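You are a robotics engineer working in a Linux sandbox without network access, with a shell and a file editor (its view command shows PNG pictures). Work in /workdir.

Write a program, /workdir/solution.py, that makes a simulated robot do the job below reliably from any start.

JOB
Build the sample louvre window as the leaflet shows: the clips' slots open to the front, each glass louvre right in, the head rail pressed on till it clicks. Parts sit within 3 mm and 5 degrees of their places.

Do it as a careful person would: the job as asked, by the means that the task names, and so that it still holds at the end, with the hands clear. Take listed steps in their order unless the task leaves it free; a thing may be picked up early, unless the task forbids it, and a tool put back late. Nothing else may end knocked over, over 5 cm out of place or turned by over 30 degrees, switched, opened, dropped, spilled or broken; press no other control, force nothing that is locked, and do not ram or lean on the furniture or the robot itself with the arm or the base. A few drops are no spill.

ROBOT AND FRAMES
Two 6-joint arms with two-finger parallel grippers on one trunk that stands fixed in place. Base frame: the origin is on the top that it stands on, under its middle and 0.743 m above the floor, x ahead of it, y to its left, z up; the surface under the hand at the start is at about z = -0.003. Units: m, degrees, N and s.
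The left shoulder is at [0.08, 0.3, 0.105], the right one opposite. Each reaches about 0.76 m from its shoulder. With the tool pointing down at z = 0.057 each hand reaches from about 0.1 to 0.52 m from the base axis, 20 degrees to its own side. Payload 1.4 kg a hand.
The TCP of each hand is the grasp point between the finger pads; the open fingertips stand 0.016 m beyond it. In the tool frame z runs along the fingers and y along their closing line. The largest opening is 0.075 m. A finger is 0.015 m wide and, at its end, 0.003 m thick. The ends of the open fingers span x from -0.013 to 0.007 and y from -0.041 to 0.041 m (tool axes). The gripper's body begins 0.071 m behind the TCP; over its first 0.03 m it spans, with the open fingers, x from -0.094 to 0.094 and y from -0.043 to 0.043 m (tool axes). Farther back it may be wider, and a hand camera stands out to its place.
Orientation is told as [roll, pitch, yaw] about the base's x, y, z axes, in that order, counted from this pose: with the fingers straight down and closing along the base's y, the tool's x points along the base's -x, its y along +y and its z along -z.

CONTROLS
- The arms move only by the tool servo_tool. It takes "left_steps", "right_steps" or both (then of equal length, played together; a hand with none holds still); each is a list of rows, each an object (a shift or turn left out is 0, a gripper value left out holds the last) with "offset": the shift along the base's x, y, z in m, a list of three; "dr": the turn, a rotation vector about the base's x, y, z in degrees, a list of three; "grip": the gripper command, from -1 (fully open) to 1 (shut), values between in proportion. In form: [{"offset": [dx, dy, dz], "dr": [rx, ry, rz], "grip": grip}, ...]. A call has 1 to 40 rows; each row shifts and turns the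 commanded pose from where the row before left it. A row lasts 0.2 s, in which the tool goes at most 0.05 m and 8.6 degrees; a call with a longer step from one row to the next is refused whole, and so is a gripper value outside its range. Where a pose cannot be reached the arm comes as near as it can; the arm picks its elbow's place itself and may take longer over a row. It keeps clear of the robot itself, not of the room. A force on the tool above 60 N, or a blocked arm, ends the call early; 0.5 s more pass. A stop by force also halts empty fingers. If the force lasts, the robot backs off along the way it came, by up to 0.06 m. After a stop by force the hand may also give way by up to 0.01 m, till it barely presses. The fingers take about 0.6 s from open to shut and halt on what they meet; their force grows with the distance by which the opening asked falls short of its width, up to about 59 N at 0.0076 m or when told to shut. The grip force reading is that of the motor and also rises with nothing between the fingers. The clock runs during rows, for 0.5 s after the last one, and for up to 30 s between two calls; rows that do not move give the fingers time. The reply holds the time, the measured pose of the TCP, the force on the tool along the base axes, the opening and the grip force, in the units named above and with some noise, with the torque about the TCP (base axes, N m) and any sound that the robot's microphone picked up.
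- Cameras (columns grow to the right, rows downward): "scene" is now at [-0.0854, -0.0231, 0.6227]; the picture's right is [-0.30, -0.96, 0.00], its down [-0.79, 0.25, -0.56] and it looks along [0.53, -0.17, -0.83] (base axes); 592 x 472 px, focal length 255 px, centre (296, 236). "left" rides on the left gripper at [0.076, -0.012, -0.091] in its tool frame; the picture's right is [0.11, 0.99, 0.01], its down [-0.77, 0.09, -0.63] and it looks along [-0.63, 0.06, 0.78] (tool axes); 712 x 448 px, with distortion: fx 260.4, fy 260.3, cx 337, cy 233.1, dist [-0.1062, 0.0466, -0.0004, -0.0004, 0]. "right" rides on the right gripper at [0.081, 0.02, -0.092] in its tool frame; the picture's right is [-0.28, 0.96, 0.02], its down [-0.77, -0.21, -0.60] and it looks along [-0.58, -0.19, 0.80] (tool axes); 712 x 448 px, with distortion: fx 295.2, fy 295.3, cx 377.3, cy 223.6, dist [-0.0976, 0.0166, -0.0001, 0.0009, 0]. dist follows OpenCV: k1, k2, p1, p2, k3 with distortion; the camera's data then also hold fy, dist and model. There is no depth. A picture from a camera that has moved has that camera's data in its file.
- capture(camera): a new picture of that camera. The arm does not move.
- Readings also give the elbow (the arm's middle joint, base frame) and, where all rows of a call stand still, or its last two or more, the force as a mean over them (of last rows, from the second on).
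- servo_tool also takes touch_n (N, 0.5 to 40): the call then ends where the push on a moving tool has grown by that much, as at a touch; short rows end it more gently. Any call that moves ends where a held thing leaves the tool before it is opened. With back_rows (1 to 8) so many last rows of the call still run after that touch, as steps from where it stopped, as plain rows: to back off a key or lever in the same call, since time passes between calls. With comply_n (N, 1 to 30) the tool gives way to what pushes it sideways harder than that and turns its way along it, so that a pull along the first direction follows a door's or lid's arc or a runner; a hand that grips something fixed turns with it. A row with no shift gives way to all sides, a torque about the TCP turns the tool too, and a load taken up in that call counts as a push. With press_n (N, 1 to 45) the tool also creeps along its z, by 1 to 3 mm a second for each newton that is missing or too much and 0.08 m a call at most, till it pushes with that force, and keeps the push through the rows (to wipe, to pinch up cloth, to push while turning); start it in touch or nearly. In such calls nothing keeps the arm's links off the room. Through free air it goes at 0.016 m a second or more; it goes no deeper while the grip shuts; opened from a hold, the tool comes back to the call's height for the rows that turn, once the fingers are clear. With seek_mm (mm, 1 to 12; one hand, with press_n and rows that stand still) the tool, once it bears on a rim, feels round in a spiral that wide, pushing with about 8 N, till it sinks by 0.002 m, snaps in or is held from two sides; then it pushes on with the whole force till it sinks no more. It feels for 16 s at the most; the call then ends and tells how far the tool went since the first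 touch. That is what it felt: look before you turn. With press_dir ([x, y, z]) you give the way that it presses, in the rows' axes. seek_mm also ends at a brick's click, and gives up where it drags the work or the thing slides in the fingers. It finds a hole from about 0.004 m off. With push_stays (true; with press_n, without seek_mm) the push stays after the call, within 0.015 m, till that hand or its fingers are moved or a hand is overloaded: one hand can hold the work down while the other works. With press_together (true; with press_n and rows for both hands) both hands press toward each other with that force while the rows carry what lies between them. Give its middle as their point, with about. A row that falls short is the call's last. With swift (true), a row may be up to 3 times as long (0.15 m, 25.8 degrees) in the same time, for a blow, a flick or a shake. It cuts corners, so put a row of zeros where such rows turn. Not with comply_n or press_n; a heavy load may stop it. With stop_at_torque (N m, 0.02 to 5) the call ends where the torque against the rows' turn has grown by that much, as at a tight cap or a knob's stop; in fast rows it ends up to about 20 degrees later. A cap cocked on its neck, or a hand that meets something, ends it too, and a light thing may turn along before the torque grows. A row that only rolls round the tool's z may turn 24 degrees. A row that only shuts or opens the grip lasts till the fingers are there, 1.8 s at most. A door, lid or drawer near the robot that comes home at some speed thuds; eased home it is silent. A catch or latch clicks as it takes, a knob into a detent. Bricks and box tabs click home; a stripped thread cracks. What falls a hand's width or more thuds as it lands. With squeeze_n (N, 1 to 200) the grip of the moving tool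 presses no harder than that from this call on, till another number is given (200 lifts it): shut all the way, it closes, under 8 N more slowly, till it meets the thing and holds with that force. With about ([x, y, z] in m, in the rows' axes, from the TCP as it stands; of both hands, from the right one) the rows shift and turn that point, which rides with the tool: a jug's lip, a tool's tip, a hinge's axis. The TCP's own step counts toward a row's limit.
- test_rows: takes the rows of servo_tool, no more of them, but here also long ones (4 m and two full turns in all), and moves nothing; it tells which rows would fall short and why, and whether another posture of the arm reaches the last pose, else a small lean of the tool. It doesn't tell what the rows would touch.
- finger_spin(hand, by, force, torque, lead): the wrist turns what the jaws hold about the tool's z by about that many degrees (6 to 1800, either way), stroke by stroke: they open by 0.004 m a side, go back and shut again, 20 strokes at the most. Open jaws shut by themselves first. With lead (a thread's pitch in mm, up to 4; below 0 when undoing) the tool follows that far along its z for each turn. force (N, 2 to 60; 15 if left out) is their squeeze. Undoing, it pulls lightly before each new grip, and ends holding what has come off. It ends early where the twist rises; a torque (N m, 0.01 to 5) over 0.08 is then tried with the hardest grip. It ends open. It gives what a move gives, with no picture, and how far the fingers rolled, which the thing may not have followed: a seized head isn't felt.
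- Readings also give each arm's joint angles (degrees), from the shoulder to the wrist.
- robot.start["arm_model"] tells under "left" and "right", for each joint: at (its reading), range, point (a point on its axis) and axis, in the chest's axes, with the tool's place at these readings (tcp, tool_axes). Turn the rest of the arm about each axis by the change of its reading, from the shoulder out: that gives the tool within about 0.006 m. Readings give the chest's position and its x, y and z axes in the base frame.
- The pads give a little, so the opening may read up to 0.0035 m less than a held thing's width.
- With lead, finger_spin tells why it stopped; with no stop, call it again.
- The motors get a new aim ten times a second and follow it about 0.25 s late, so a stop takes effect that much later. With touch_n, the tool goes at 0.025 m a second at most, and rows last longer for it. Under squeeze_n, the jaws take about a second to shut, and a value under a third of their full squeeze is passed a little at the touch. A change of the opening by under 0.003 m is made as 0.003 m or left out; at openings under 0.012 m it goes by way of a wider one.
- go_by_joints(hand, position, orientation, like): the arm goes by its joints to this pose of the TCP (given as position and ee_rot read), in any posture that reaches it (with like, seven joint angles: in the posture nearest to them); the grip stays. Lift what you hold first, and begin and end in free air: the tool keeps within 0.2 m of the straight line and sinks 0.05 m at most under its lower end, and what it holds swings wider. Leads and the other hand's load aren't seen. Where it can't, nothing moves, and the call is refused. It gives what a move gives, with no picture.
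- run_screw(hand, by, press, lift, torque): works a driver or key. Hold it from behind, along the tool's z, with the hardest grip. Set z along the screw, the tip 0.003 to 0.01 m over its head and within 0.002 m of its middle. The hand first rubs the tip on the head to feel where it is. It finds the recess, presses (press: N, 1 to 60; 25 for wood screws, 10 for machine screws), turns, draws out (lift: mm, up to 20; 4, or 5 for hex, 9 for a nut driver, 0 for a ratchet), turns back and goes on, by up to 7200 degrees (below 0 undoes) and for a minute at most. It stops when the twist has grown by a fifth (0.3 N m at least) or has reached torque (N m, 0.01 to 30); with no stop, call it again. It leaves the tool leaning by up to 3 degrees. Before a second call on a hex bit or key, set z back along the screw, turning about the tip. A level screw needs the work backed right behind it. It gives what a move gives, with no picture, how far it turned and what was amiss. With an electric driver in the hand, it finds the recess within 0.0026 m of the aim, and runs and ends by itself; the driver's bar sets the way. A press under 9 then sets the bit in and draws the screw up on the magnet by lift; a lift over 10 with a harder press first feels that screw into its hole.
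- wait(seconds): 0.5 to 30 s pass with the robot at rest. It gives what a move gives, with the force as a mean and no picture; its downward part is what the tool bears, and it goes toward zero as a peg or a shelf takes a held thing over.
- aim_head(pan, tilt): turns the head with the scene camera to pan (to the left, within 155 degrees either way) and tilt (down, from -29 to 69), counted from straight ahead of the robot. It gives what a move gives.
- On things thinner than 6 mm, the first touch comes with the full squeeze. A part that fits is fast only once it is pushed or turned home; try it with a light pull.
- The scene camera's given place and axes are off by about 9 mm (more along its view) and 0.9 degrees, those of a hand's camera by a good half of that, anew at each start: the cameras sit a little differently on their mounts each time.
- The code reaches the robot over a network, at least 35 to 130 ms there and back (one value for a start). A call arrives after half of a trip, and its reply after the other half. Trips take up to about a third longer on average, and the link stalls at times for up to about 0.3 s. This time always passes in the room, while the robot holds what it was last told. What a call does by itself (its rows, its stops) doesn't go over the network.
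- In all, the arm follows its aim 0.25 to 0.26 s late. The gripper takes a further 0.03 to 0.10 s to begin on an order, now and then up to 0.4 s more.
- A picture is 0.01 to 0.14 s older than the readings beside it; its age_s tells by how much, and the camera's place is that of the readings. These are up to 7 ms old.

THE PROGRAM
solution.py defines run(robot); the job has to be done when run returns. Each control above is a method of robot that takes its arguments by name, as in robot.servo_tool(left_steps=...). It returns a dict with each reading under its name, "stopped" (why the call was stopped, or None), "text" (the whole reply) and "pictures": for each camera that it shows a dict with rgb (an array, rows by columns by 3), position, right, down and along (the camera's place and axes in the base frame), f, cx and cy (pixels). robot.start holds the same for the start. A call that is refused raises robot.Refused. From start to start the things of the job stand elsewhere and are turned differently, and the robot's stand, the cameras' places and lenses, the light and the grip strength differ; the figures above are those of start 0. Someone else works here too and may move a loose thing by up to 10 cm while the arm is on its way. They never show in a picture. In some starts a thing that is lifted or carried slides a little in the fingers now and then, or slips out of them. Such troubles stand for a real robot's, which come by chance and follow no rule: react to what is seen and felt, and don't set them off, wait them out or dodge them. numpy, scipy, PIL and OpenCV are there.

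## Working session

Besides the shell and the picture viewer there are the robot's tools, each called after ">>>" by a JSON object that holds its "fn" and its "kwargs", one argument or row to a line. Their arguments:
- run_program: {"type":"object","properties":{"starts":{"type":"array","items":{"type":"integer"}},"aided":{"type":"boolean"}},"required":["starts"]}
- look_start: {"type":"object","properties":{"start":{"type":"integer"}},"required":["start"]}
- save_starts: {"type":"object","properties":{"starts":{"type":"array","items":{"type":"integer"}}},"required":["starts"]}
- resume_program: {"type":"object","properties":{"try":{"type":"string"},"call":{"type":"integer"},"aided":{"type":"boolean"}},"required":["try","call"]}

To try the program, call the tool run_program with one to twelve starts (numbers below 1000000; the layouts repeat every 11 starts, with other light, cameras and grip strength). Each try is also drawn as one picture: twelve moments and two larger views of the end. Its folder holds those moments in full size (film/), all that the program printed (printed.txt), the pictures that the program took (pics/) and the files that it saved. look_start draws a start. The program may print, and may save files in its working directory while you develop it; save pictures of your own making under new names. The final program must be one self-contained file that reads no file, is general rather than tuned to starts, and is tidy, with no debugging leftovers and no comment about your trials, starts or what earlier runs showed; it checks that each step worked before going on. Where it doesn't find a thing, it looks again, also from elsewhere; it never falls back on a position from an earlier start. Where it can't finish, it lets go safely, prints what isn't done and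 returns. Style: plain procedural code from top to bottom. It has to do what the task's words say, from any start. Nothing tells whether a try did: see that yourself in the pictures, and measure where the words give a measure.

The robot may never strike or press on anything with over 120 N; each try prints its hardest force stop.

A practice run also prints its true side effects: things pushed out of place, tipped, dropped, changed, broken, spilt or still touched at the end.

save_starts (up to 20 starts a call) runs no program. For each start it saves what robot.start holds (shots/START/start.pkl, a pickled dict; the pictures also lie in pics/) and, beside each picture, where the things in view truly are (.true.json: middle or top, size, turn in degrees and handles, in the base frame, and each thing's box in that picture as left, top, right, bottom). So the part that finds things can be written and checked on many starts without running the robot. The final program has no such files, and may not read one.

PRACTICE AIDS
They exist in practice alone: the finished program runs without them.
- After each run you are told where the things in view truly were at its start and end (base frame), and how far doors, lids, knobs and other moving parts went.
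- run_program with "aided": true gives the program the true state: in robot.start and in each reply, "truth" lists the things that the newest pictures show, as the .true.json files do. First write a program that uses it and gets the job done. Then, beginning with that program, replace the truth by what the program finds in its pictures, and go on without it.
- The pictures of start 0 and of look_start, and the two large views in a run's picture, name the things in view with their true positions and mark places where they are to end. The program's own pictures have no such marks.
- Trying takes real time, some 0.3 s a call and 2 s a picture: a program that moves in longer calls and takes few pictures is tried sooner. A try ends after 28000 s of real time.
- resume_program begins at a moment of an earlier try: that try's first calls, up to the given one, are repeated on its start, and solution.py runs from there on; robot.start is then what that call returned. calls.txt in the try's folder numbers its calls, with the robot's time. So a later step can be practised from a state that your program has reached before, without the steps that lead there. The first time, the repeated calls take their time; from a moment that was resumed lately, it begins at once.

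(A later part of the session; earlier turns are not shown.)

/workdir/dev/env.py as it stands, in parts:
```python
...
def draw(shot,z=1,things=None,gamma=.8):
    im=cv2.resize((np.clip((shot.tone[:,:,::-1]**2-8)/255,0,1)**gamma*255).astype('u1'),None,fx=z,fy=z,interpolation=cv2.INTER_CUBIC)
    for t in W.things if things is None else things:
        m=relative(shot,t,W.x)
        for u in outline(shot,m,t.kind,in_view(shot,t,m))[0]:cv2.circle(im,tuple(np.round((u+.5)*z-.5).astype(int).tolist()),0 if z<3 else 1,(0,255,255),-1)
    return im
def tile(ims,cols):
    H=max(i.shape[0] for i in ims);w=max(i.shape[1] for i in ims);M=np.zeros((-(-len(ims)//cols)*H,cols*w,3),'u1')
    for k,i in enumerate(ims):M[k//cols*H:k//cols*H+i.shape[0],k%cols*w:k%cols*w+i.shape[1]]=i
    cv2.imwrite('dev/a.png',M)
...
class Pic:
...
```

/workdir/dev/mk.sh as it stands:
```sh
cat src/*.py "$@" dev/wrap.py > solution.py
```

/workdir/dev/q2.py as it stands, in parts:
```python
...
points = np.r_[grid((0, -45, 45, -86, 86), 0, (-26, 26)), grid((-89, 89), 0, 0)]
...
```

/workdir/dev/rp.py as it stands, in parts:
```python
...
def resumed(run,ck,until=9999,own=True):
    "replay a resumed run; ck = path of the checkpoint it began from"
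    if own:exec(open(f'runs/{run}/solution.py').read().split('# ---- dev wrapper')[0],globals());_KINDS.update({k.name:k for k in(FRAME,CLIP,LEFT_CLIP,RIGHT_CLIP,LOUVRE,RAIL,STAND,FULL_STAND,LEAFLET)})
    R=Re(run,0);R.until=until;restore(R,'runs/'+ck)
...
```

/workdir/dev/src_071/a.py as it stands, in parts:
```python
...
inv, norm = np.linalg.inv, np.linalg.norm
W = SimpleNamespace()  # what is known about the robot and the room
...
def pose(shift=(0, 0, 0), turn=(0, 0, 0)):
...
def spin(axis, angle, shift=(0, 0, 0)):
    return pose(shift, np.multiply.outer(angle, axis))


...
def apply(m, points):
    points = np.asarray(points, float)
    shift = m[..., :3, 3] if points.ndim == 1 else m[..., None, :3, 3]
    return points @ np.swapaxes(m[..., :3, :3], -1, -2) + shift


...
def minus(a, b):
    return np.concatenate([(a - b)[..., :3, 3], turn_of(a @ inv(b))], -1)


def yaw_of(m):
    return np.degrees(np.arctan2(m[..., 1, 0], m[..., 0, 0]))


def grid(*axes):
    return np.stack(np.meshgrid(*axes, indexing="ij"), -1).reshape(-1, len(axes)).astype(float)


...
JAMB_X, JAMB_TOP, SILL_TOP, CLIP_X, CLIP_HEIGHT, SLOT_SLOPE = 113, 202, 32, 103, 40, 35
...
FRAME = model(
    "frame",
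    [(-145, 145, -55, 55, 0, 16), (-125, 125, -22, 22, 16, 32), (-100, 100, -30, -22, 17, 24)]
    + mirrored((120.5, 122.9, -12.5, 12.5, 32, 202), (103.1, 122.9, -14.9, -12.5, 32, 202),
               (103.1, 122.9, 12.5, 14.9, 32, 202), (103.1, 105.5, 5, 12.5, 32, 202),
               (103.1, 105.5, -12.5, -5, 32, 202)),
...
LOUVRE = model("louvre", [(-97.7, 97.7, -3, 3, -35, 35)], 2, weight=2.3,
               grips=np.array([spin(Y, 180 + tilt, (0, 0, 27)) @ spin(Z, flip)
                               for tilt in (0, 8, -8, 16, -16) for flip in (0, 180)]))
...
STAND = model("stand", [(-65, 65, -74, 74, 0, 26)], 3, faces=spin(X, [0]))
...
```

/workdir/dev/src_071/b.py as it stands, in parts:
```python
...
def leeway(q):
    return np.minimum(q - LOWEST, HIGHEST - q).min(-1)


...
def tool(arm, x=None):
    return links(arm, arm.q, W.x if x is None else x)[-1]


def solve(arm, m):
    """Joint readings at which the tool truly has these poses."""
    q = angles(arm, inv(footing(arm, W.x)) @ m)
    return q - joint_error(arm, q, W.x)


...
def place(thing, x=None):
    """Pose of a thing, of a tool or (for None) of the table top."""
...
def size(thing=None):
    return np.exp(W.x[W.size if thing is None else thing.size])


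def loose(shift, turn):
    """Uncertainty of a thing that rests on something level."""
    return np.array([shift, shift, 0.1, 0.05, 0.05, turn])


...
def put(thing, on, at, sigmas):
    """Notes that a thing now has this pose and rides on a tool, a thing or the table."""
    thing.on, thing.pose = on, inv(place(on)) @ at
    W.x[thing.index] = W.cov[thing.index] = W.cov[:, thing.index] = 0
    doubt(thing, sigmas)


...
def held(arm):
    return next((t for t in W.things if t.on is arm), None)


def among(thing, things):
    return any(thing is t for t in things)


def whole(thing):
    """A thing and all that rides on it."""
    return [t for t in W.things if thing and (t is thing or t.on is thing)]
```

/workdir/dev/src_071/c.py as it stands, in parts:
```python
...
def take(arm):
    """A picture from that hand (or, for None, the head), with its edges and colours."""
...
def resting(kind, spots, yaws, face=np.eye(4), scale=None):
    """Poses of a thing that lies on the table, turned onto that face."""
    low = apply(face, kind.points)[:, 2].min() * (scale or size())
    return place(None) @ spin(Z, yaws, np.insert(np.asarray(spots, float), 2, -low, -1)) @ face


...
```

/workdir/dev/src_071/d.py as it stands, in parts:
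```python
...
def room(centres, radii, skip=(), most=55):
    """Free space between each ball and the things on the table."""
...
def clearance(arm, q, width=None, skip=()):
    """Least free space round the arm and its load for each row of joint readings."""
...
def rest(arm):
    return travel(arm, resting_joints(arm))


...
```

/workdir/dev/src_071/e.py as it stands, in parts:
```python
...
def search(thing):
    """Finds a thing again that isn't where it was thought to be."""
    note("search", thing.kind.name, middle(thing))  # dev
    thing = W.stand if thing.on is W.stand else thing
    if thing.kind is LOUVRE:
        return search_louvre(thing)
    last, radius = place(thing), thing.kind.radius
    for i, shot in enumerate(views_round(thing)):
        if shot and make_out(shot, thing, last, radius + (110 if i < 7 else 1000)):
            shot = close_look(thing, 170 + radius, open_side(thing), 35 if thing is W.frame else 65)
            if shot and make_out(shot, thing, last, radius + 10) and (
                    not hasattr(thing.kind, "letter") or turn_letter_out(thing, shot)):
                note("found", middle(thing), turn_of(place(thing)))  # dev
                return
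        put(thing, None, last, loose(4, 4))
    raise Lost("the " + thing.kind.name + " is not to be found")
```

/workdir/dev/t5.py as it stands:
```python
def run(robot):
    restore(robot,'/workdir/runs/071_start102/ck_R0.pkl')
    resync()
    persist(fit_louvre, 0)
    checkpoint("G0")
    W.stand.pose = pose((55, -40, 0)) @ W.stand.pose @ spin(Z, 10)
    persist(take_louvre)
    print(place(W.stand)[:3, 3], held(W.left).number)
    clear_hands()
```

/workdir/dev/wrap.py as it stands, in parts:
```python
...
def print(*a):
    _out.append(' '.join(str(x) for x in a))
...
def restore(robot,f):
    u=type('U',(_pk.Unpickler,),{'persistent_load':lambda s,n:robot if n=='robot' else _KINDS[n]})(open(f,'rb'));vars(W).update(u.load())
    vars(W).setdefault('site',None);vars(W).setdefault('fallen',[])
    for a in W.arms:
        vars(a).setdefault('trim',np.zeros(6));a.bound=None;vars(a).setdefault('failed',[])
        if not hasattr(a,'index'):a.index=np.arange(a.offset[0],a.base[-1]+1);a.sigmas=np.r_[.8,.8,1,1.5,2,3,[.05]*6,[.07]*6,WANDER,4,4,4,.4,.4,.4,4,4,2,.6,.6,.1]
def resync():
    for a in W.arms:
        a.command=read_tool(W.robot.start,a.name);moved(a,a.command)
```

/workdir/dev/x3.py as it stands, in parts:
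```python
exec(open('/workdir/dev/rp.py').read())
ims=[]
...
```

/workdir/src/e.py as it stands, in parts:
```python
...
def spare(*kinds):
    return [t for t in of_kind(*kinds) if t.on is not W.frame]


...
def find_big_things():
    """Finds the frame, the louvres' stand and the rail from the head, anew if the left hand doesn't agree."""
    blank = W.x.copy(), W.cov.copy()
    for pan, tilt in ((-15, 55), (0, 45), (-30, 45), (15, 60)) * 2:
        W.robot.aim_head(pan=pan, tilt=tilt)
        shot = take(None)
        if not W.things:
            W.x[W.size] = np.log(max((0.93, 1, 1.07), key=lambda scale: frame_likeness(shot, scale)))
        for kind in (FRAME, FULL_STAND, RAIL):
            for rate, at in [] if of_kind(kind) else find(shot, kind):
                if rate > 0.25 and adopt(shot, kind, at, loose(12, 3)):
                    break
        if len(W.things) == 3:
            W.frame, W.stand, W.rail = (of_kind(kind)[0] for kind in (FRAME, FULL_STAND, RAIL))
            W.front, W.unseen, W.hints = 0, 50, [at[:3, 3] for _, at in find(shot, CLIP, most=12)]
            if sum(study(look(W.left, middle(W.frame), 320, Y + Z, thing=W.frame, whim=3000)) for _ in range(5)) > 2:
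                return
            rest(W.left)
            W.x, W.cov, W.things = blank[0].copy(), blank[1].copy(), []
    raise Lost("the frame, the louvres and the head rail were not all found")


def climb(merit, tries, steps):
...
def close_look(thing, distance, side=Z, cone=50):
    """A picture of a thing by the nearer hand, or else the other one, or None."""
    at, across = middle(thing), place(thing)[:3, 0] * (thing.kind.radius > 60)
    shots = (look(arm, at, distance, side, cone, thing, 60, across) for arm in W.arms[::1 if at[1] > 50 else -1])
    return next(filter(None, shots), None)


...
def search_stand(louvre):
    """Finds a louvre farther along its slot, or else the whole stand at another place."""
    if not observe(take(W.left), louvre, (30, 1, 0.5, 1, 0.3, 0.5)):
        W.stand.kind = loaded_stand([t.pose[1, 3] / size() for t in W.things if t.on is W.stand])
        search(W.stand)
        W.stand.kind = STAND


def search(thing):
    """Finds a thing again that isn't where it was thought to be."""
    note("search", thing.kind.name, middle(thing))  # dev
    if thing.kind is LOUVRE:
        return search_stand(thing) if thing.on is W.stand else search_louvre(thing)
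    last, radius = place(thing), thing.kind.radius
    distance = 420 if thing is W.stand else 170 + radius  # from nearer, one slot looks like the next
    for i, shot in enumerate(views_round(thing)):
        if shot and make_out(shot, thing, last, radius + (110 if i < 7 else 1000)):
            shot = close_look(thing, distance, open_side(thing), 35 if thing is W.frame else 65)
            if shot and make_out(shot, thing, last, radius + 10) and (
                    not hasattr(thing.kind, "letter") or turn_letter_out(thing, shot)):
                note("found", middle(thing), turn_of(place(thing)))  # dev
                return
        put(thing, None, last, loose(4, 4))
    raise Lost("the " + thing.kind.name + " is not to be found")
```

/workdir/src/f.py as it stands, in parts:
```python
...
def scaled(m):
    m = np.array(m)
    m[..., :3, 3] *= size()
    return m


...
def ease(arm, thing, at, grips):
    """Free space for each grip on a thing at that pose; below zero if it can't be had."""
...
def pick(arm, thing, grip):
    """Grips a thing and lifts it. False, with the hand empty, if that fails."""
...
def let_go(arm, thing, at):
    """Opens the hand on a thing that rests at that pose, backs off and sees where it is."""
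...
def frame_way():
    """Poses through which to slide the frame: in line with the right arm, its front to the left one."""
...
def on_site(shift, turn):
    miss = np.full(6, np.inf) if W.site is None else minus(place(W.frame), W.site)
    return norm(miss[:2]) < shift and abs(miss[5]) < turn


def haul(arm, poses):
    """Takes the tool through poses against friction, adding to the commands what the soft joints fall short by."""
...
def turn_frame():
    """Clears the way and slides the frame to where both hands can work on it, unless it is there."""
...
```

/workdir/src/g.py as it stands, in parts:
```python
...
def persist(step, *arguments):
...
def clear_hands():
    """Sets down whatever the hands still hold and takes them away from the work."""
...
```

```bash
cd /workdir && sed -n '/@588 CHECK/,/@626/p' runs/071_start113/out.txt | cut -c1-200 | head -40; echo; sed -n '/@533 CHECK/,/@552/p' runs/071_start108/out.txt | cut -c1-160 | head -30; sed -n '/^def free_spots/,/^def fetch/p;/^def rail_ends/,/^def workable/p' src/f.py
```

```text
  @588 CHECKPOINT G3
  @588 rake head rail False [ 735.54 -198.53    8.78] 14 [ 86.93 -15.05  25.2 ] [13.05 48.07 78.71 -3.99 96.47 67.61]
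   #591 r head ra92 m0.74 n153 s3
  @597 search head rail [ 644.03 -271.43    8.75]
  @598 cands []
  @599 cands [0.94]
   #599 r head ra92 m0.71 n244 s4
   #601 r frame80 m0.76 n180 s8
  @601 cands [0.93]
   #601 r head ra92 m0.64 n266 s2
  @601 found [ 617.45 -276.9     9.2 ] [ 0.01 -0.01 -1.94]
   #604 r head ra92 m0.83 n132 s9
  @606 picked head rail 38.3 [-1.16  1.91 -0.52 -0.2   0.05  0.31]
   #608 r head ra92 m0.87 n115 s0
  @608 grip [ 1.05 -0.04 -0.06  0.06 -0.27 -0.09]
  !! 609 ['stopped in row 7 (right hand): the held thing left the tool; the commanded pose is now the measured one', 'stopped in row 7 (right hand)']
Trying again: the head rail slipped out of the fingers
  @611 search frame [ 337.01 -140.49  104.38]
  @612 cands []
  @613 cands []
  @616 cands [0.81]
   #616 s frame80 m0.68 n292 s9
  @618 cands [0.72]
   #618 l frame80 m0.57 n666 s5
  @618 found [ 336.8  -142.95  104.39] [  -0.01   -0.02 -151.11]
  @618 search head rail [ 546.82 -195.89    9.24]
   #619 l frame80 m0.64 n677 s3
  @619 cands [0.79]
   #619 l head ra92 m0.68 n56 s13
   #620 r frame80 m0.75 n60 s1
  @620 cands []
afresh right [ 1.26  1.06 -5.28  5.81  3.06  0.88]
   #623 r frame80 m0.55 n526 s6
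  @623 cands [1.2]
   #623 r head ra92 m0.91 n213 s0
   #625 r frame80 m0.73 n53 s3
  @625 cands [1.08 0.76]
   #625 r head ra92 m0.79 n222 s3
  @625 found [ 571.26 -199.36    9.28] [ 0.   -0.01 15.29]
   #630 r head ra92 m0.92 n131 s12

  @533 CHECKPOINT G3
  @533 shift head rail 92 left [715.51 -89.59   7.87] [200.   0.] 100.0
   #536 l head ra92 m0.72 n175 s3
  @538 picked head rail 32.800000000000004 [ 0.96  0.49 -1.04  0.11  0.18  0.27]
   #540 l head ra92 m0.68 n118 s1
  @540 grip [-0.43  1.09  0.83 -0.37  0.18 -0.38]
Trying again: no way to set down the head rail
   #542 l head ra92 m0.65 n120 s1
  @543 search frame [ 360.65 -105.63   89.1 ]
  @544 cands []
  @545 cands []
  @548 cands [0.84 0.62]
   #548 s frame80 m0.72 n243 s2
  @550 cands [0.85]
   #550 r frame80 m0.72 n520 s3
  @550 found [ 360.25 -105.97   89.43] [   0.03    0.01 -151.69]
   #552 l head ra92 m0.65 n121 s1
   #557 l head ra92 m0.69 n172 s3
  @559 shift head rail 92 left [718.44 -89.44   7.79] [200.   0.] 100.0
   #562 l head ra92 m0.68 n151 s2
  @565 picked head rail 32.800000000000004 [ 0.37  0.4  -1.63 -0.19 -0.01  0.19]
   #567 l head ra92 m0.66 n121 s3
  @567 grip [ 0.12  0.18 -1.11 -0.2  -0.11  0.27]
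   #570 l head ra92 m0.67 n121 s2
   #575 l head ra92 m0.64 n176 s1
   #579 r head ra92 m0.85 n127 s2
  @583 picked head rail 32.800000000000004 [-0.3  -1.51 -0.65  0.11 -0.11  0.36]
   #585 r head ra92 m0.79 n119 s3
  @585 grip [ 0.7  -0.16 -0.38 -0.61 -0.25  0.17]
   #589 r head ra92 m0.80 n119 s1
def free_spots(thing, avoid):
    """Places on the table with room for a thing, the handiest first, clear of these poses of the frame."""
    spots = grid(range(120, 640, 20), range(-560, 200, 20), 15)
    spots = spots[[cv2.pointPolygonTest(W.top, (x, y), True) > 30 for x, y, _ in spots]]
    gap = np.minimum(room(spots, 0, [thing], thing.kind.radius + 50), box_distance(PLATES, spots))
    for at in avoid:
        gap = np.minimum(gap, box_distance(FRAME.hull * size(), apply(inv(at), spots)) - 25)
    reach = norm((spots - W.right.shoulder)[:, :2], axis=1)
    cost, chosen = norm(spots - middle(thing), axis=1) / 12 + ((reach - 380) / 25) ** 2 - gap, []
    for i in np.argsort(cost):
        if gap[i] > 38 and all(norm(spots[i, :2] - c) > 60 for c in chosen):
            chosen.append(spots[i, :2])
    return chosen[:10]


def plan_move(thing, avoid):
    """First step (arm, grip, new pose) of the regrips that lead to one of the right hand's final grips."""
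    grips, finals = scaled(thing.kind.grips), final_grips(thing.kind)
    bias = np.tile(np.linspace(0, 14, len(grips)), 2) + np.repeat([6, 0], len(grips))

    def options(at):
        return np.concatenate([ease(arm, thing, at, grips) for arm in W.arms])

    now = options(place(thing))
    faces = thing.kind.faces[:1 if place(thing)[2, 2] > 0.9 else None]
    for spot in free_spots(thing, avoid) if now.max() > 0 else ():
        poses = np.concatenate([resting(thing.kind, spot, np.arange(0, 360, 20), face) for face in faces])
        value = np.array([ease(W.right, thing, at, finals).max() for at in poses])
        if value.max() <= 0:
            continue
        twist = [abs(solve(W.right, at @ finals)[:, 5]).min() for at in poses]
        value = np.where(value > 0, value - np.divide(twist, 8), -np.inf)
        table = np.array([options(at) for at in poses])
        table = np.where(table > 0, table / 2 - bias / 2 - 30, -np.inf)
        for _ in range(4):
            onward = table + value[:, None]
            value = np.maximum(value, (table + onward.max(0)).max(1))
        onward += np.where(now > 0, now - bias, -np.inf)
        if np.isfinite(onward.max()):
            i, j = np.unravel_index(onward.argmax(), onward.shape)
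            return W.arms[j // len(grips)], grips[j % len(grips)], poses[i]
    return None


def shift(thing, avoid=()):
    """Sets a thing down where it is better to take. False if no hand can do that."""
    move = plan_move(thing, avoid)
    if move:
        arm, grip, at = move
        note("shift", thing.kind.name, thing.number, arm.name, middle(thing), at[:2, 3], yaw_of(at))  # dev
        if pick(arm, thing, grip):
            set_down(arm, at)
        if arm is W.left:
            rest(arm)
    return bool(move)


def plan_rake(thing, pinch):
    """Tool poses that pull a thing toward the right shoulder as far as there is room, or None."""
    arm, ways = W.right, []
    top = apply(place(thing), thing.kind.corners * size())[:, 2].max()
    outward = spin(Z, np.degrees(np.arctan2(*(middle(thing) - arm.shoulder)[1::-1])))
    tilts, rolls = grid(range(20, 72, 3), (0, 12, -12) if pinch else (0, 30, -30, 60, -60)).T
    hands = np.concatenate([outward @ spin(Z, swing) @ spin(Y, 180 - tilts) @ spin(Z, rolls, -15 * Z)
                            for swing in (0, 20, -20)])
    for x, beyond, veer in grid((-95, 95) if thing is W.rail else 0, (7, 0, -7) if pinch else (34, 26, 18, 10),
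                                (0, -15, 15, -30, 30, -45, 45)):
        tip = apply(place(thing), (thing.kind.middle + x * X) * size()) + apply(outward, beyond * X)
        tip[2] = top - 10 * pinch
        tips = apply(spin(Z, veer, tip) @ outward, grid(-np.arange(0, 200 if x else 100, 15), 0, 0))
        free = (room(tips * (1, 1, 0), 30, [thing]) > 0) & (norm(tips - arm.shoulder, axis=1) > 440)
        tips = tips[:3 + np.cumprod(free[3:]).sum()]
        slack = np.min([leeway(solve(arm, before(arm, pose(tip) @ hands, d))) for d in (0, 45)], 0)
        for hand in hands[slack > 3]:
            q = solve(arm, pose(tips) @ hand)
            gaps = np.where(leeway(q) > 3, clearance(arm, q, 70 * pinch, [thing]), 0)
            count = np.cumprod(gaps > 4).sum()
            if count > 2:
                merit = count + beyond + gaps[:count].min() - norm(tip - arm.shoulder) / 40 - abs(veer) / 30
                ways.append((merit, pose(tips[:count]) @ hand))
                if gaps[:count].min() > 12:
                    break
    return max(ways, key=lambda way: way[0])[1] if ways else None


def rake(thing):
    """Pulls a thing nearer that lies too far off: pinched at its top, or else hooked by its far edge."""
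    arm = W.right
    for pinch in (False,) if thing is W.rail else (True, False):
        way = plan_rake(thing, pinch) if norm(middle(thing) - arm.shoulder) > 460 else None
        if way is None:
            continue
        way = inv(place(thing)) @ way
        note("rake", thing.kind.name, pinch, middle(thing), len(way), way[0][:3, 3], solve(arm, place(thing) @ way[0]))  # dev
        if approach(arm, thing, way[0], 70 * pinch):
            way = place(thing) @ way
            set_opening(arm, 0, squeeze_n=7)  # a hard pinch on its corners would shoot it away
            glide(arm, *(pose(Z * (0 if pinch else -14)) @ way), step=8)
            set_opening(arm, 75 * pinch, squeeze_n=200)
            put(thing, None, pose((way[-1] - way[0])[:3, 3] * (1 if pinch else 0.6)) @ place(thing), loose(9, 9))
            glide(arm, pose(Z * 12) @ way[-1], before(arm, way[-1]), step=15)
            search(thing)
        return True
    return False


def fetch(things):
def rail_ends(rolls, back, sides=(-1, 1)):
    """Grips near the head rail's ends: from underneath for a roll of 0, from a side for one of 90 degrees."""
    roll, side, tilt, flip = grid(rolls, sides, (40, 25, 55, 10, -5, -20), (0, 180)).T
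    return scaled(spin(X, roll, np.outer(side, 78 * X) + 8 * Z) @ spin(Y, -side * tilt) @ spin(Z, flip, -back * Z))


def take_rail():
    """Gets the head rail into the right hand; if it has fallen over, by way of the left one."""
    rail = W.rail
    if rail.on is None and place(rail)[2, 2] > 0.9:
        return fetch([rail])
    for arm, ends in itertools.product(W.arms, (rail_ends(0, 15), rail_ends((90, -90), 14), rail_ends((90, -90), 23))):
        gaps = ease(arm, rail, place(rail), ends)
        if rail.on is None and gaps.max() > 0:
            pick(arm, rail, ends[np.minimum(gaps, 3).argmax()])
    if rail.on is W.right:
        hand_over(rail, rail_ends(0, 10, -np.sign(inv(rail.pose)[0, 3])))
    if rail.on is W.left:
        hand_over(rail, final_grips(RAIL))
    if rail.on is not W.right:
        raise Trouble("can't get hold of the fallen head rail")
    return rail


# ------------------------------------------------------------------ the frame


def workable(poses, grips):
```

```bash
cd /workdir && cat > dev/x1.py <<'E'
exec(open('/workdir/dev/rp.py').read())
resumed('072_start102','071_start102/ck_R0.pkl')
ims={}
_mo=make_out;_find=find;_fit=fit
def make_out(shot,thing,last,reach):
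    global find,fit
    i=len(W.robot.log)-1
    if i in (60,68,70,78):
        ims[i]=draw(shot,1,[W.stand]);cv2.putText(ims[i],str(i),(10,30),0,1,(0,255,255),2)
        def find(*a):
            r=_find(*a);print(i,'find',[(round(x,2),m[:2,3].round(),round(yaw_of(m))) for x,m in r]);return r
        def fit(s,t,*a):
            r=_fit(s,t,*a)
            if r and t is W.stand:print('   fit',r.count,round(r.match,2))
            return r
    r=_mo(shot,thing,last,reach);find,fit=_find,_fit
    return r
note=lambda *a:0
resync()
persist(fit_louvre, 0)
W.stand.pose = pose((55, -40, 0)) @ W.stand.pose @ spin(Z, 10)
persist(take_louvre)
try:clear_hands()
except End:pass
tile(list(ims.values()),2)
E
python dev/x1.py 2>&1 | tail -30
```

```text
60 find [(np.float64(0.31), array([337., 125.]), 149), (np.float64(0.31), array([365., 161.]), -32), (np.float64(0.21), array([279., 214.]), -29)]
   fit 333 0.41
   fit 182 0.31
68 find [(np.float64(0.3), array([336., 125.]), 149), (np.float64(0.23), array([358., 159.]), -32), (np.float64(0.2), array([271., 164.]), 149)]
   fit 394 0.67
   fit 397 0.67
70 find [(np.float64(0.31), array([336., 125.]), 149), (np.float64(0.27), array([379., 195.]), -32), (np.float64(0.26), array([359., 163.]), 148)]
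   fit 339 0.47
   fit 282 0.22
   fit 372 0.27
78 find [(np.float64(0.41), array([336., 120.]), 149), (np.float64(0.33), array([313., 134.]), 149), (np.float64(0.24), array([343., 163.]), -32)]
   fit 246 0.56
   fit 436 0.59
   fit 244 0.57
```

View /workdir/dev/a.png

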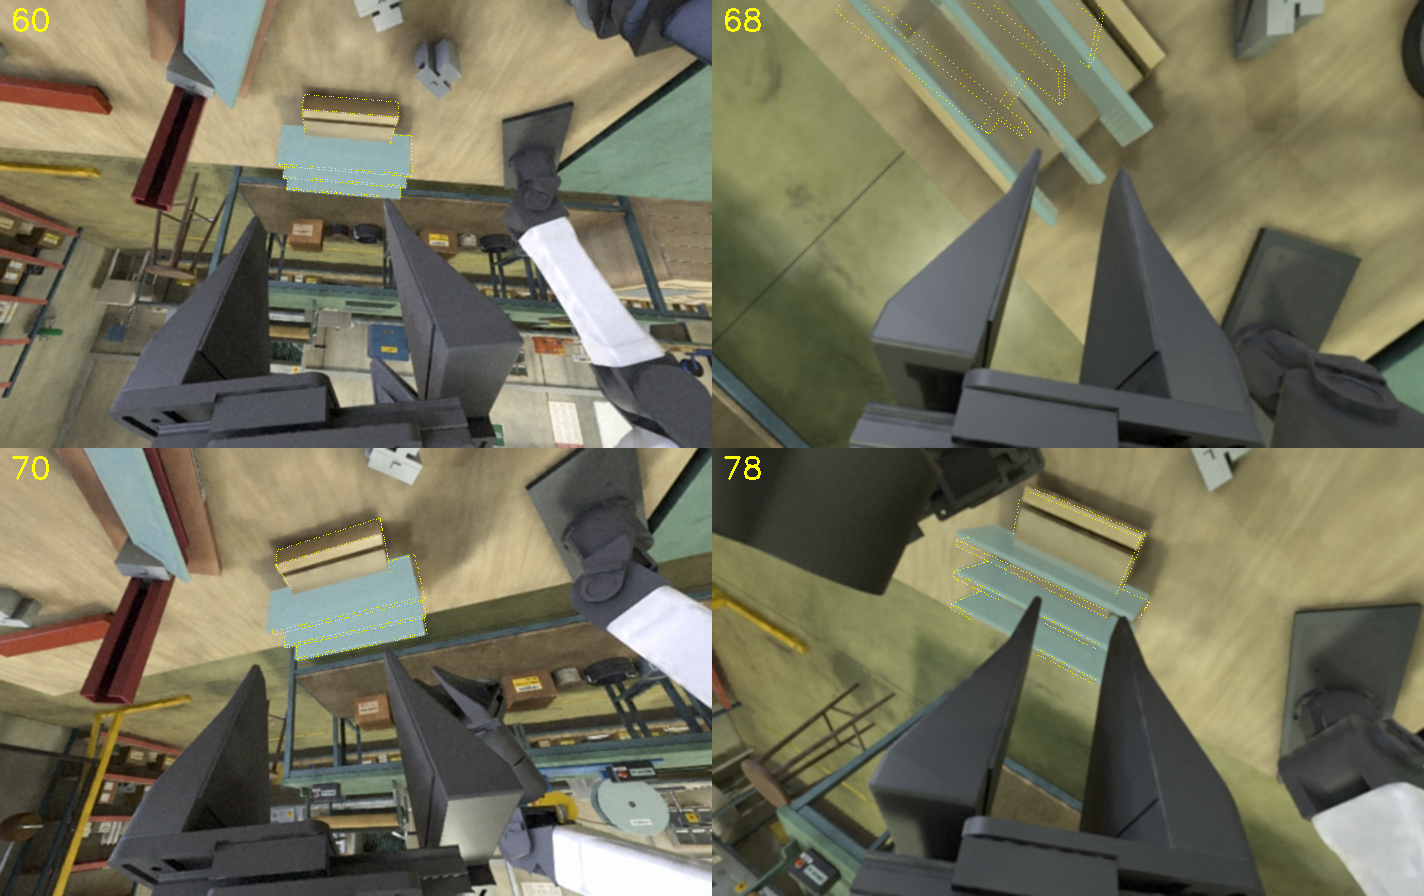

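```bash
cd /workdir && python - <<'E'
import sys;sys.path.insert(0,'dev');from ed import *
sub('e','''        search(W.stand)
        W.stand.kind = STAND
''','''        rest(W.left)
        if not make_out(take(None), W.stand, place(W.stand), 250):
            search(W.stand)
        W.stand.kind = STAND
''','''    distance = 420 if thing is W.stand else 170 + radius  # from nearer, one slot looks like the next
''','','close_look(thing, distance, open_side','close_look(thing, 170 + radius, open_side')
E
cat > dev/t5.py <<'E'


def run(robot):
    restore(robot,'/workdir/runs/071_start102/ck_R0.pkl')
    resync()
    W.stand.pose = W.stand.pose @ spin(Z, -12, (10, 22, 0))
    persist(take_louvre)
    print(place(W.stand)[:3, 3], held(W.left).number)
    held(W.left).pose = held(W.left).pose @ pose(22 * X)
    persist(fit_louvre, 0)
    clear_hands()
E
sh dev/mk.sh dev/t5.py
```

```text
(no output)
```

>>> {"fn": "resume_program", "kwargs": {
  "try": "071_start102",
  "call": 226
}}

```text
start 102: the program ran to its end; ended at 575 s after 37 calls; force stops 0; side effects: none; picture: runs/073_start102/film.png
truly, at the start (base frame, m): louvre frame middle [0.484, -0.154, 0.101], turned 48.0 degrees; left blade clip middle [0.679, -0.245, 0.013], turned 29.0 degrees; right blade clip middle [0.696, -0.39, 0.013], turned 84.0 degrees; glass louvre middle [0.367, 0.176, 0.038], turned 149.0 degrees; left blade clip middle [0.363, -0.044, 0.013], turned -173.0 degrees; right blade clip middle [0.603, -0.192, 0.013], turned -36.0 degrees; glass louvre middle [0.346, 0.141, 0.038], turned 149.0 degrees; left blade clip middle [0.115, -0.09, 0.013], turned 148.0 degrees; right blade clip middle [0.225, -0.051, 0.013], turned 123.0 degrees; glass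 louvre middle [0.324, 0.106, 0.038], turned 149.0 degrees; left blade clip middle [0.166, 0.038, 0.013], turned 21.0 degrees; right blade clip middle [0.567, -0.297, 0.013], turned 10.0 degrees; glass louvre middle [0.303, 0.071, 0.038], turned 149.0 degrees; head rail middle [0.743, -0.197, 0.006], turned 145.0 degrees; blade stand middle [0.335, 0.123, 0.006], turned 149.0 degrees; leaflet middle [0.531, -0.508, 0.116], turned 156.0 degrees
truly, at the end (base frame, m): louvre frame middle [0.322, -0.155, 0.101], turned -149.0 degrees; left blade clip middle [0.679, -0.245, 0.013], turned 29.0 degrees; right blade clip middle [0.696, -0.39, 0.013], turned 84.0 degrees; glass louvre middle [0.367, 0.176, 0.038], turned 149.0 degrees; left blade clip middle [0.418, -0.098, 0.048], turned -148.0 degrees; right blade clip middle [0.278, -0.402, 0.013], turned 179.0 degrees; glass louvre middle [0.345, 0.141, 0.038], turned 149.0 degrees; left blade clip middle [0.115, -0.09, 0.013], turned 148.0 degrees; right blade clip middle [0.197, -0.061, 0.013], turned 86.0 degrees; glass louvre middle [0.324, 0.106, 0.038], turned 149.0 degrees; left blade clip middle [0.166, 0.038, 0.013], turned 21.0 degrees; right blade clip middle [0.226, -0.212, 0.048], turned -150.0 degrees; glass louvre middle [0.313, -0.142, 0.054], turned 31.0 degrees; head rail middle [0.743, -0.197, 0.006], turned 145.0 degrees; blade stand middle [0.335, 0.123, 0.006], turned 149.0 degrees; leaflet middle [0.531, -0.508, 0.116], turned 156.0 degrees
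```

```bash
cd /workdir && cut -c1-140 runs/073_start102/out.txt | grep -v "frame80" | head -70
```

```text
   #3 l louvre171 m0.22 n84 s79
  @3 search louvre [274.59  66.46  42.11]
   #4 l louvre171 m0.14 n170 s2
  @6 cands [1.08 0.83 0.81]
   #6 s stand w86 m0.84 n244 s0
   #9 l louvre171 m0.65 n133 s2
  @12 picked louvre 6.1000000000000005 [ 0.64  0.56  2.66 -0.08 -0.46 -0.12]
   #14 l louvre171 m0.76 n103 s1
  @14 grip [-0.45  0.66 -3.41  0.57 -0.26  0.11]
[335.77 125.27  -4.01] 171
   #18 l louvre171 m0.76 n102 s5
   #19 r louvre171 m0.81 n161 s79
   #21 l louvre171 m0.77 n103 s14
   #22 r louvre171 m0.82 n169 s0
  @23 nearest [ 0.09 -0.01 -0.1  -0.09  0.02  0.13]
   #26 l louvre171 m0.71 n106 s1
   #27 r louvre171 m0.74 n178 s3
  @27 proud louvre [ 1.    0.18 -8.7   0.03  0.22 -0.34]
   #29 l louvre171 m0.76 n103 s1
   #30 r louvre171 m0.75 n172 s2
  @30 proud louvre [ 0.87  0.87 -0.91 -0.12 -0.18 -0.01]
  @30 proud louvre [ 0.87  0.87 -0.91 -0.12 -0.18 -0.01]
   #34 r louvre171 m0.76 n239 s4
  @34 seated louvre [ 0.86  0.16 -0.5  -0.4  -0.01  0.13]
  @34 own 143 0.85
cpu 10 real 58 calls 38
```

```bash
cd /workdir && cat > dev/t5.py <<'E'


def run(robot):
    restore(robot,'/workdir/runs/071_start102/ck_survey.pkl')
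    resync()
    turn_frame()
    clear_hands()
E
sh dev/mk.sh dev/t5.py
```

```text
(no output)
```

>>> {"fn": "resume_program", "kwargs": {
  "try": "071_start102",
  "call": 58
}}

```text
start 102: the program ran to its end; ended at 406 s after 98 calls; force stops 0; side effects: none; picture: runs/074_start102/film.png
truly, at the start (base frame, m): louvre frame middle [0.484, -0.154, 0.101], turned 48.0 degrees; left blade clip middle [0.679, -0.245, 0.013], turned 29.0 degrees; right blade clip middle [0.696, -0.39, 0.013], turned 84.0 degrees; glass louvre middle [0.367, 0.176, 0.038], turned 149.0 degrees; left blade clip middle [0.363, -0.044, 0.013], turned -173.0 degrees; right blade clip middle [0.603, -0.192, 0.013], turned -36.0 degrees; glass louvre middle [0.346, 0.141, 0.038], turned 149.0 degrees; left blade clip middle [0.115, -0.09, 0.013], turned 148.0 degrees; right blade clip middle [0.225, -0.051, 0.013], turned 123.0 degrees; glass louvre middle [0.324, 0.106, 0.038], turned 149.0 degrees; left blade clip middle [0.166, 0.038, 0.013], turned 21.0 degrees; right blade clip middle [0.567, -0.297, 0.013], turned 10.0 degrees; glass louvre middle [0.303, 0.071, 0.038], turned 149.0 degrees; head rail middle [0.743, -0.197, 0.006], turned 145.0 degrees; blade stand middle [0.335, 0.123, 0.006], turned 149.0 degrees; leaflet middle [0.531, -0.508, 0.116], turned 156.0 degrees
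truly, at the end (base frame, m): louvre frame middle [0.378, -0.254, 0.115], turned 176.0 degrees; left blade clip middle [0.679, -0.245, 0.013], turned 29.0 degrees; right blade clip middle [0.696, -0.39, 0.013], turned 84.0 degrees; glass louvre middle [0.366, 0.174, 0.038], turned 147.0 degrees; left blade clip middle [0.118, 0.137, 0.013], turned -80.0 degrees; right blade clip middle [0.603, -0.192, 0.013], turned -36.0 degrees; glass louvre middle [0.344, 0.14, 0.038], turned 147.0 degrees; left blade clip middle [0.115, -0.09, 0.013], turned 148.0 degrees; right blade clip middle [0.225, -0.051, 0.013], turned 123.0 degrees; glass louvre middle [0.318, 0.108, 0.038], turned 147.0 degrees; left blade clip middle [0.166, 0.038, 0.013], turned 21.0 degrees; right blade clip middle [0.298, -0.364, 0.013], turned 139.0 degrees; glass louvre middle [0.29, 0.077, 0.038], turned 147.0 degrees; head rail middle [0.743, -0.197, 0.006], turned 145.0 degrees; leaflet middle [0.532, -0.51, 0.116], turned 156.0 degrees; blade stand middle [0.333, 0.122, 0.006], turned 147.0 degrees
```

```bash
cd /workdir && cut -c1-160 runs/074_start102/out.txt | grep -v " c[l0-9]" | head -70
```

```text
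  @0 way [ 338.29 -139.33] 48.42430075085608 -150.0 2
  @8 grip [-2.4   0.15 -0.52 -0.48 -0.56 -0.56]
  @22 grip [-1.72  0.12  2.8   0.08 -0.72  0.1 ]
  @29 drag 20 [-121.55    0.    178.56] [-0.   -0.77 -0.64]
   #32 r frame80 m0.61 n164 s6
  @34 picked frame 21.4 [-0.85  1.1  -0.02  0.45  0.29  0.26]
   #35 r frame80 m0.86 n116 s10
  @35 grip [ 2.03  0.78 -1.73  2.07  0.36  1.72]
  @36 haul [  4.5  -12.96  -2.55  -1.53  -0.37  -2.29] [ 0.1   0.37 -0.42  0.73 -0.02  0.24] [-1.1  4.4  3.7] 21.8
  @37 haul [ 14.51 -10.96  -3.85  -2.67  -2.45  -1.07] [-0.58  0.76 -0.25  0.04  1.12 -0.02] [-8.4  3.7  4.9] 21.4
  @38 haul [12.04  6.57  1.32  0.23 -4.21  2.29] [-0.76  1.52 -0.02 -2.28  2.46 -0.75] [-9.5  1.6  3.7] 21.4
  @39 haul [-11.4   19.27  18.65   3.36  -0.94   2.02] [-0.35  1.58  0.48 -4.69  1.65 -1.69] [ 2.7 -2.1  1.3] 21.8
  @40 haul [-8.96  9.92 17.03  2.25 -0.03  0.74] [ 0.51  0.04  1.18 -4.33 -0.39 -1.85] [ 0.9 -2.6 -2.5] 21.4
  @41 haul [-4.51 -3.15 12.14  0.91  0.8  -1.94] [ 0.87 -0.86  0.78 -3.16 -1.74 -1.74] [-2.1 -0.9 -5.7] 21.8
  @42 haul [-4.18 -3.2   8.25  0.43  1.09 -2.06] [ 0.46 -1.72  0.71 -2.72 -2.21 -0.47] [ 2.1 -2.  -5. ] 21.8
  @43 haul [-3.34  1.17  4.03  0.41  1.61 -1.23] [ 0.15 -2.56  1.01 -2.67 -2.38  1.01] [-0.8 -1.6 -7.5] 21.4
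  @44 haul [-4.31  0.76  2.33  0.27  1.65 -0.76] [ 0.18 -2.67  0.69 -2.22 -2.56  2.25] [-0.5 -2.1 -6.2] 21.8
  @45 haul [-5.53  0.6   0.78  0.2   1.63 -0.18] [ 0.2  -2.7   0.43 -1.53 -2.69  3.02] [ 1.  -1.8 -6.6] 21.4
   #49 r frame80 m0.29 n168 s9
  @49 search frame [ 385.31 -178.91  103.88]
  @50 cands []
  @51 cands []
  @54 cands []
  @56 cands []
  @58 cands []
  @60 cands []
  @62 cands []
  @64 cands []
  @66 cands []
  @68 cands []
  @70 cands []
  @72 cands []
  @74 cands []
  @76 cands []
  @77 off left [ 0.03  2.11 -4.62  4.4  -0.12  1.46] [ 0.1   1.18 -0.56 -0.22  0.59  0.19]
  @78 cands []
  @80 cands []
  @82 cands []
  @84 cands []
  @86 cands []
  @88 cands []
  @90 cands []
  @92 cands []
  @94 cands []
  @96 cands []
  @98 cands []
Traceback (most recent call last):
  File "solution.py", line 2200, in run
    try:_run(L)
        ~~~~^^^
  File "solution.py", line 2172, in run
    turn_frame()
    ~~~~~~~~~~^^
  File "solution.py", line 1829, in turn_frame
    drag(way)
    ~~~~^^^^^
  File "solution.py", line 1814, in drag
    let_go(arm, frame, resting(FRAME, place(frame)[:2, 3], yaw_of(place(frame))))
    ~~~~~~^^^^^^^^^^^^^^^^^^^^^^^^^^^^^^^^^^^^^^^^^^^^^^^^^^^^^^^^^^^^^^^^^^^^^^^
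  File "solution.py", line 1418, in let_go
    search(thing)
    ~~~~~~^^^^^^^
  File "solution.py", line 1292, in search
    raise Lost("the " + thing.kind.name + " is not to be found")
<run_path>.Lost: the frame is not to be found

cpu 37 real 172 calls 99
```

View /workdir/runs/074_start102/film.png

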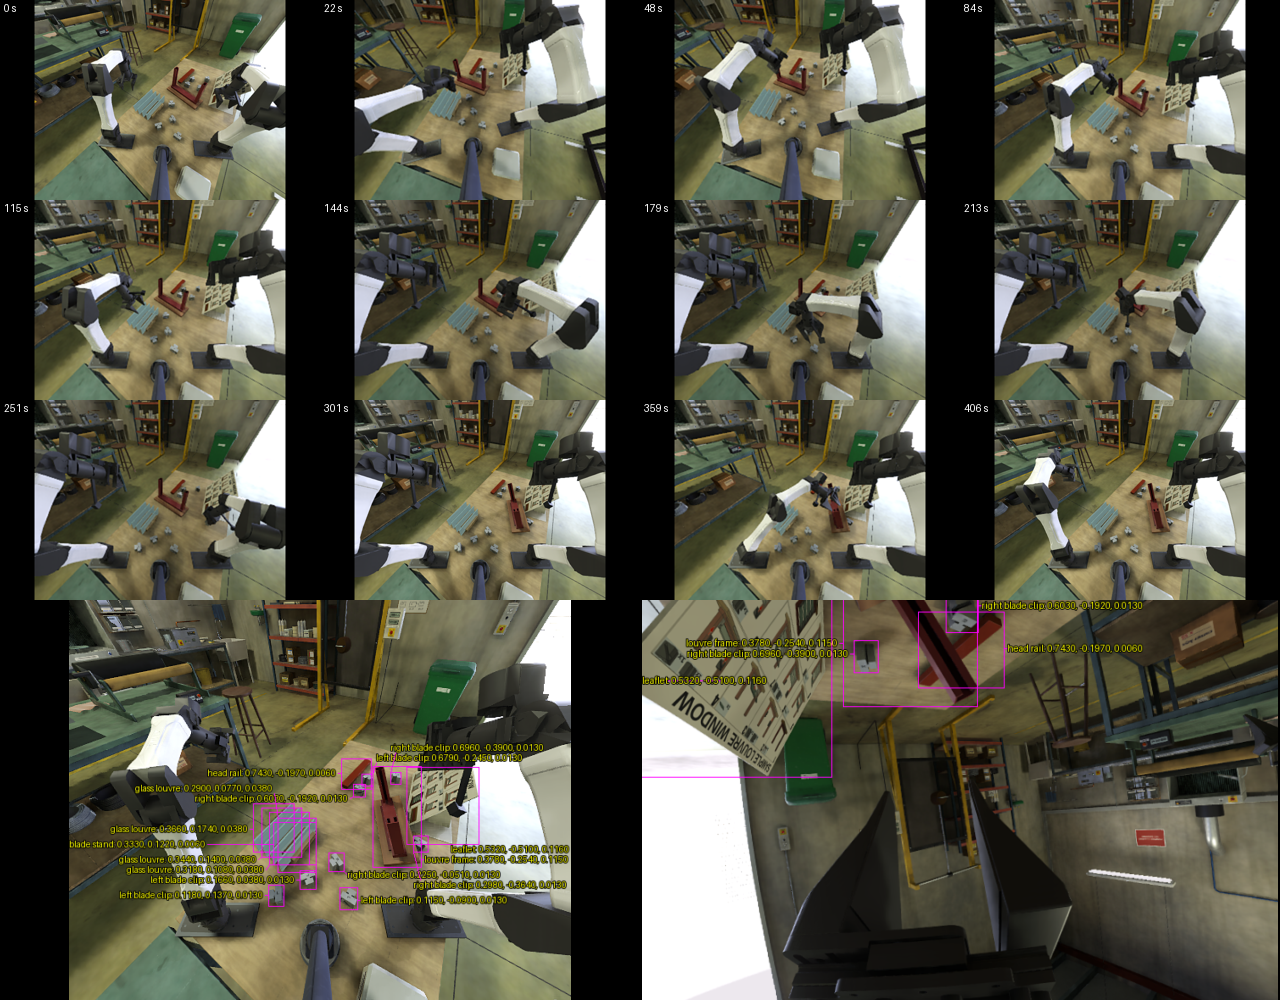

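```bash
cd /workdir && python - <<'E'
import sys;sys.path.insert(0,'dev');from ed import *
fn('f','''
def plan_drag(arm, way):
    """How many of these poses a hand can slide the frame through, how far the hand goes, and its grip."""
    x, z = (JAMB_X, JAMB_TOP - 36) if spare(LOUVRE) else (JAMB_X + 5, JAMB_TOP - 7)  # clear of the top louvre
    # Held by a jamb's front and back, the frame can't tip over sideways in the fingers.
    grips = scaled([spin(Z, yaw, (side * x, 0, z)) @ spin(Y, 180 + tilt) for tilt, side, yaw
                    in grid((0, -12, 12, -24, 24, -36, 36, -50), (-1, 1), (0, 180))])
    fine = [(gap > 0) & (leeway(q) > 4) & (clearance(arm, q, 30, whole(W.frame)) > 8)
            for gap, q in zip(ease(arm, W.frame, way[0], grips), (solve(arm, way @ grip) for grip in grips))]
    lengths = np.round(norm(((way[-1] - way[0]) @ grips)[:, :2, 3], axis=1))
    return max(zip(np.cumprod(fine, 1).sum(1), lengths, grips), key=lambda plan: plan[:2])


def drag(way):
    """Slides the frame, held by a jamb, as far through these poses as one grip of either hand allows."""
    frame = W.frame
    arm, count, _, grip = max(((arm, *plan_drag(arm, way)) for arm in (W.right, W.left)), key=lambda plan: plan[1])
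    note("drag", count, grip[:3, 3], grip[:3, 2], arm.name)  # dev
    if count > 1 and pick(arm, frame, grip):
        haul(arm, pose(3 * Z) @ way[1:count] @ inv(way[0]) @ tool(arm))  # eased up, it slides more lightly
        let_go(arm, frame, resting(FRAME, place(frame)[:2, 3], yaw_of(place(frame))))
        note("dragged", minus(place(frame), way[count - 1]))  # dev
''')
E
cat > dev/x2.py <<'E'
exec(open('/workdir/dev/rp.py').read())
rs=np.random.default_rng(int(sys.argv[1]))
for n in eval(sys.argv[2]):
  for k in range(int(sys.argv[3])):
    restore(Pic(),f'runs/071_start{n}/ck_survey.pkl')
    if k:
        p0=W.frame.pose.copy()
        while 1:
            W.frame.pose=pose((*rs.uniform(-70,70,2),0))@p0@spin(Z,rs.uniform(-15,15))
            if room(apply(place(W.frame),FRAME.points[::5]*size()),0,[W.frame]).min()>3:break
    o=[f'{n} {n%11} {place(W.frame)[:2,3].round()} {round(yaw_of(place(W.frame)))}:']
    for _ in range(7):
        way,swept=frame_way();W.site=way[-1]
        W.things=[u for u in W.things if not among(u,swept) or u is W.rail]
        plans=[(arm,*plan_drag(arm,way)) for arm in (W.right,W.left)]
        arm,count,_,grip=max(plans,key=lambda p:p[1])
        put(W.frame,None,way[max(count-1,0)],loose(1,1))
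        o.append(f"{''.join(s.kind.name[0] for s in swept)} {arm.name[0].upper()}{count}({plans[0][1]},{plans[1][1]})>{round(yaw_of(place(W.frame)))}")
        if on_site(15,7) or count<2:break
    print(*o,'OK' if on_site(15,7) else 'FAIL',flush=True)
E
python dev/x2.py 0 'range(102,114)' 1; python dev/x2.py 0 '(113,108,109,111,107)' 5
```

```text
102 3 [506. -91.] 48: lr R9(9,0)>102  L17(3,17)>171  R25(25,4)>-150 OK
103 4 [ 419. -139.] -149:  R25(25,0)>-154 OK
104 5 [ 332. -145.] 165:  R25(25,10)>-150 OK
105 6 [ 373. -172.] -161: r R25(25,0)>-150 OK
106 7 [ 438. -134.] -134: lr R25(25,0)>-150 OK
107 8 [420. -21.] -107:  R25(25,0)>-154 OK
108 9 [ 402. -142.] 71: ll L21(10,21)>-173  R25(25,3)>-146 OK
109 10 [ 428. -131.] 63: l R9(9,0)>111  L17(7,17)>177  R25(25,4)>-150 OK
110 0 [ 321. -164.] -156:  R25(25,0)>-150 OK
111 1 [ 339. -216.] 141:  R25(25,13)>-154 OK
112 2 [312. -98.] -129:  R25(25,8)>-150 OK
113 3 [ 478. -155.] 48: lrr R9(9,0)>102  L14(1,14)>161  R25(25,6)>-150 OK
113 3 [ 478. -155.] 48: lrr R9(9,0)>102  L14(1,14)>161  R25(25,6)>-150 OK
113 3 [ 493. -123.] 49: lr R10(10,0)>108  R25(25,15)>-150 OK
113 3 [ 432. -104.] 49: lrr R9(9,0)>103  L17(3,17)>172  R25(25,5)>-150 OK
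113 3 [ 450. -166.] 34: l R12(12,0)>111  R25(25,16)>-146 OK
113 3 [ 425. -131.] 52: lrr R9(9,0)>102  L17(3,17)>171  R25(25,5)>-150 OK
108 9 [ 402. -142.] 71: ll L21(10,21)>-173  R25(25,3)>-146 OK
108 9 [ 418. -158.] 85: ll L20(7,20)>-173  R25(25,3)>-146 OK
108 9 [ 469. -116.] 75: ll R8(8,0)>116  L19(8,19)>-171  R25(25,2)>-146 OK
108 9 [ 428. -158.] 60: ll R10(10,0)>117  R25(25,20)>-146 OK
108 9 [ 433. -138.] 65: ll R10(10,0)>121  R25(25,18)>-146 OK
109 10 [ 428. -131.] 63: l R9(9,0)>111  L17(7,17)>177  R25(25,4)>-150 OK
109 10 [ 408. -121.] 58: l R11(11,0)>121  R25(25,16)>-150 OK
109 10 [ 441. -154.] 60: l R10(10,0)>116  R25(25,17)>-150 OK
109 10 [ 483. -169.] 67: ll R9(9,0)>113  L17(6,17)>178  R25(25,3)>-150 OK
109 10 [ 405. -180.] 61: l R10(10,0)>117  R25(25,16)>-150 OK
111 1 [ 339. -216.] 141:  R25(25,13)>-154 OK
111 1 [ 350. -245.] 146:  R25(25,8)>-154 OK
111 1 [ 329. -200.] 156:  R25(25,6)>-154 OK
111 1 [ 339. -212.] 150:  R25(25,11)>-154 OK
111 1 [ 399. -151.] 127:  R25(25,18)>-154 OK
107 8 [420. -21.] -107:  R25(25,0)>-154 OK
107 8 [471.  46.] -93:  R25(25,0)>-154 OK
107 8 [465. -24.] -115:  R25(25,0)>-154 OK
107 8 [463.  38.] -114:  R25(25,0)>-154 OK
107 8 [426. -29.] -94:  R25(25,5)>-154 OK
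```

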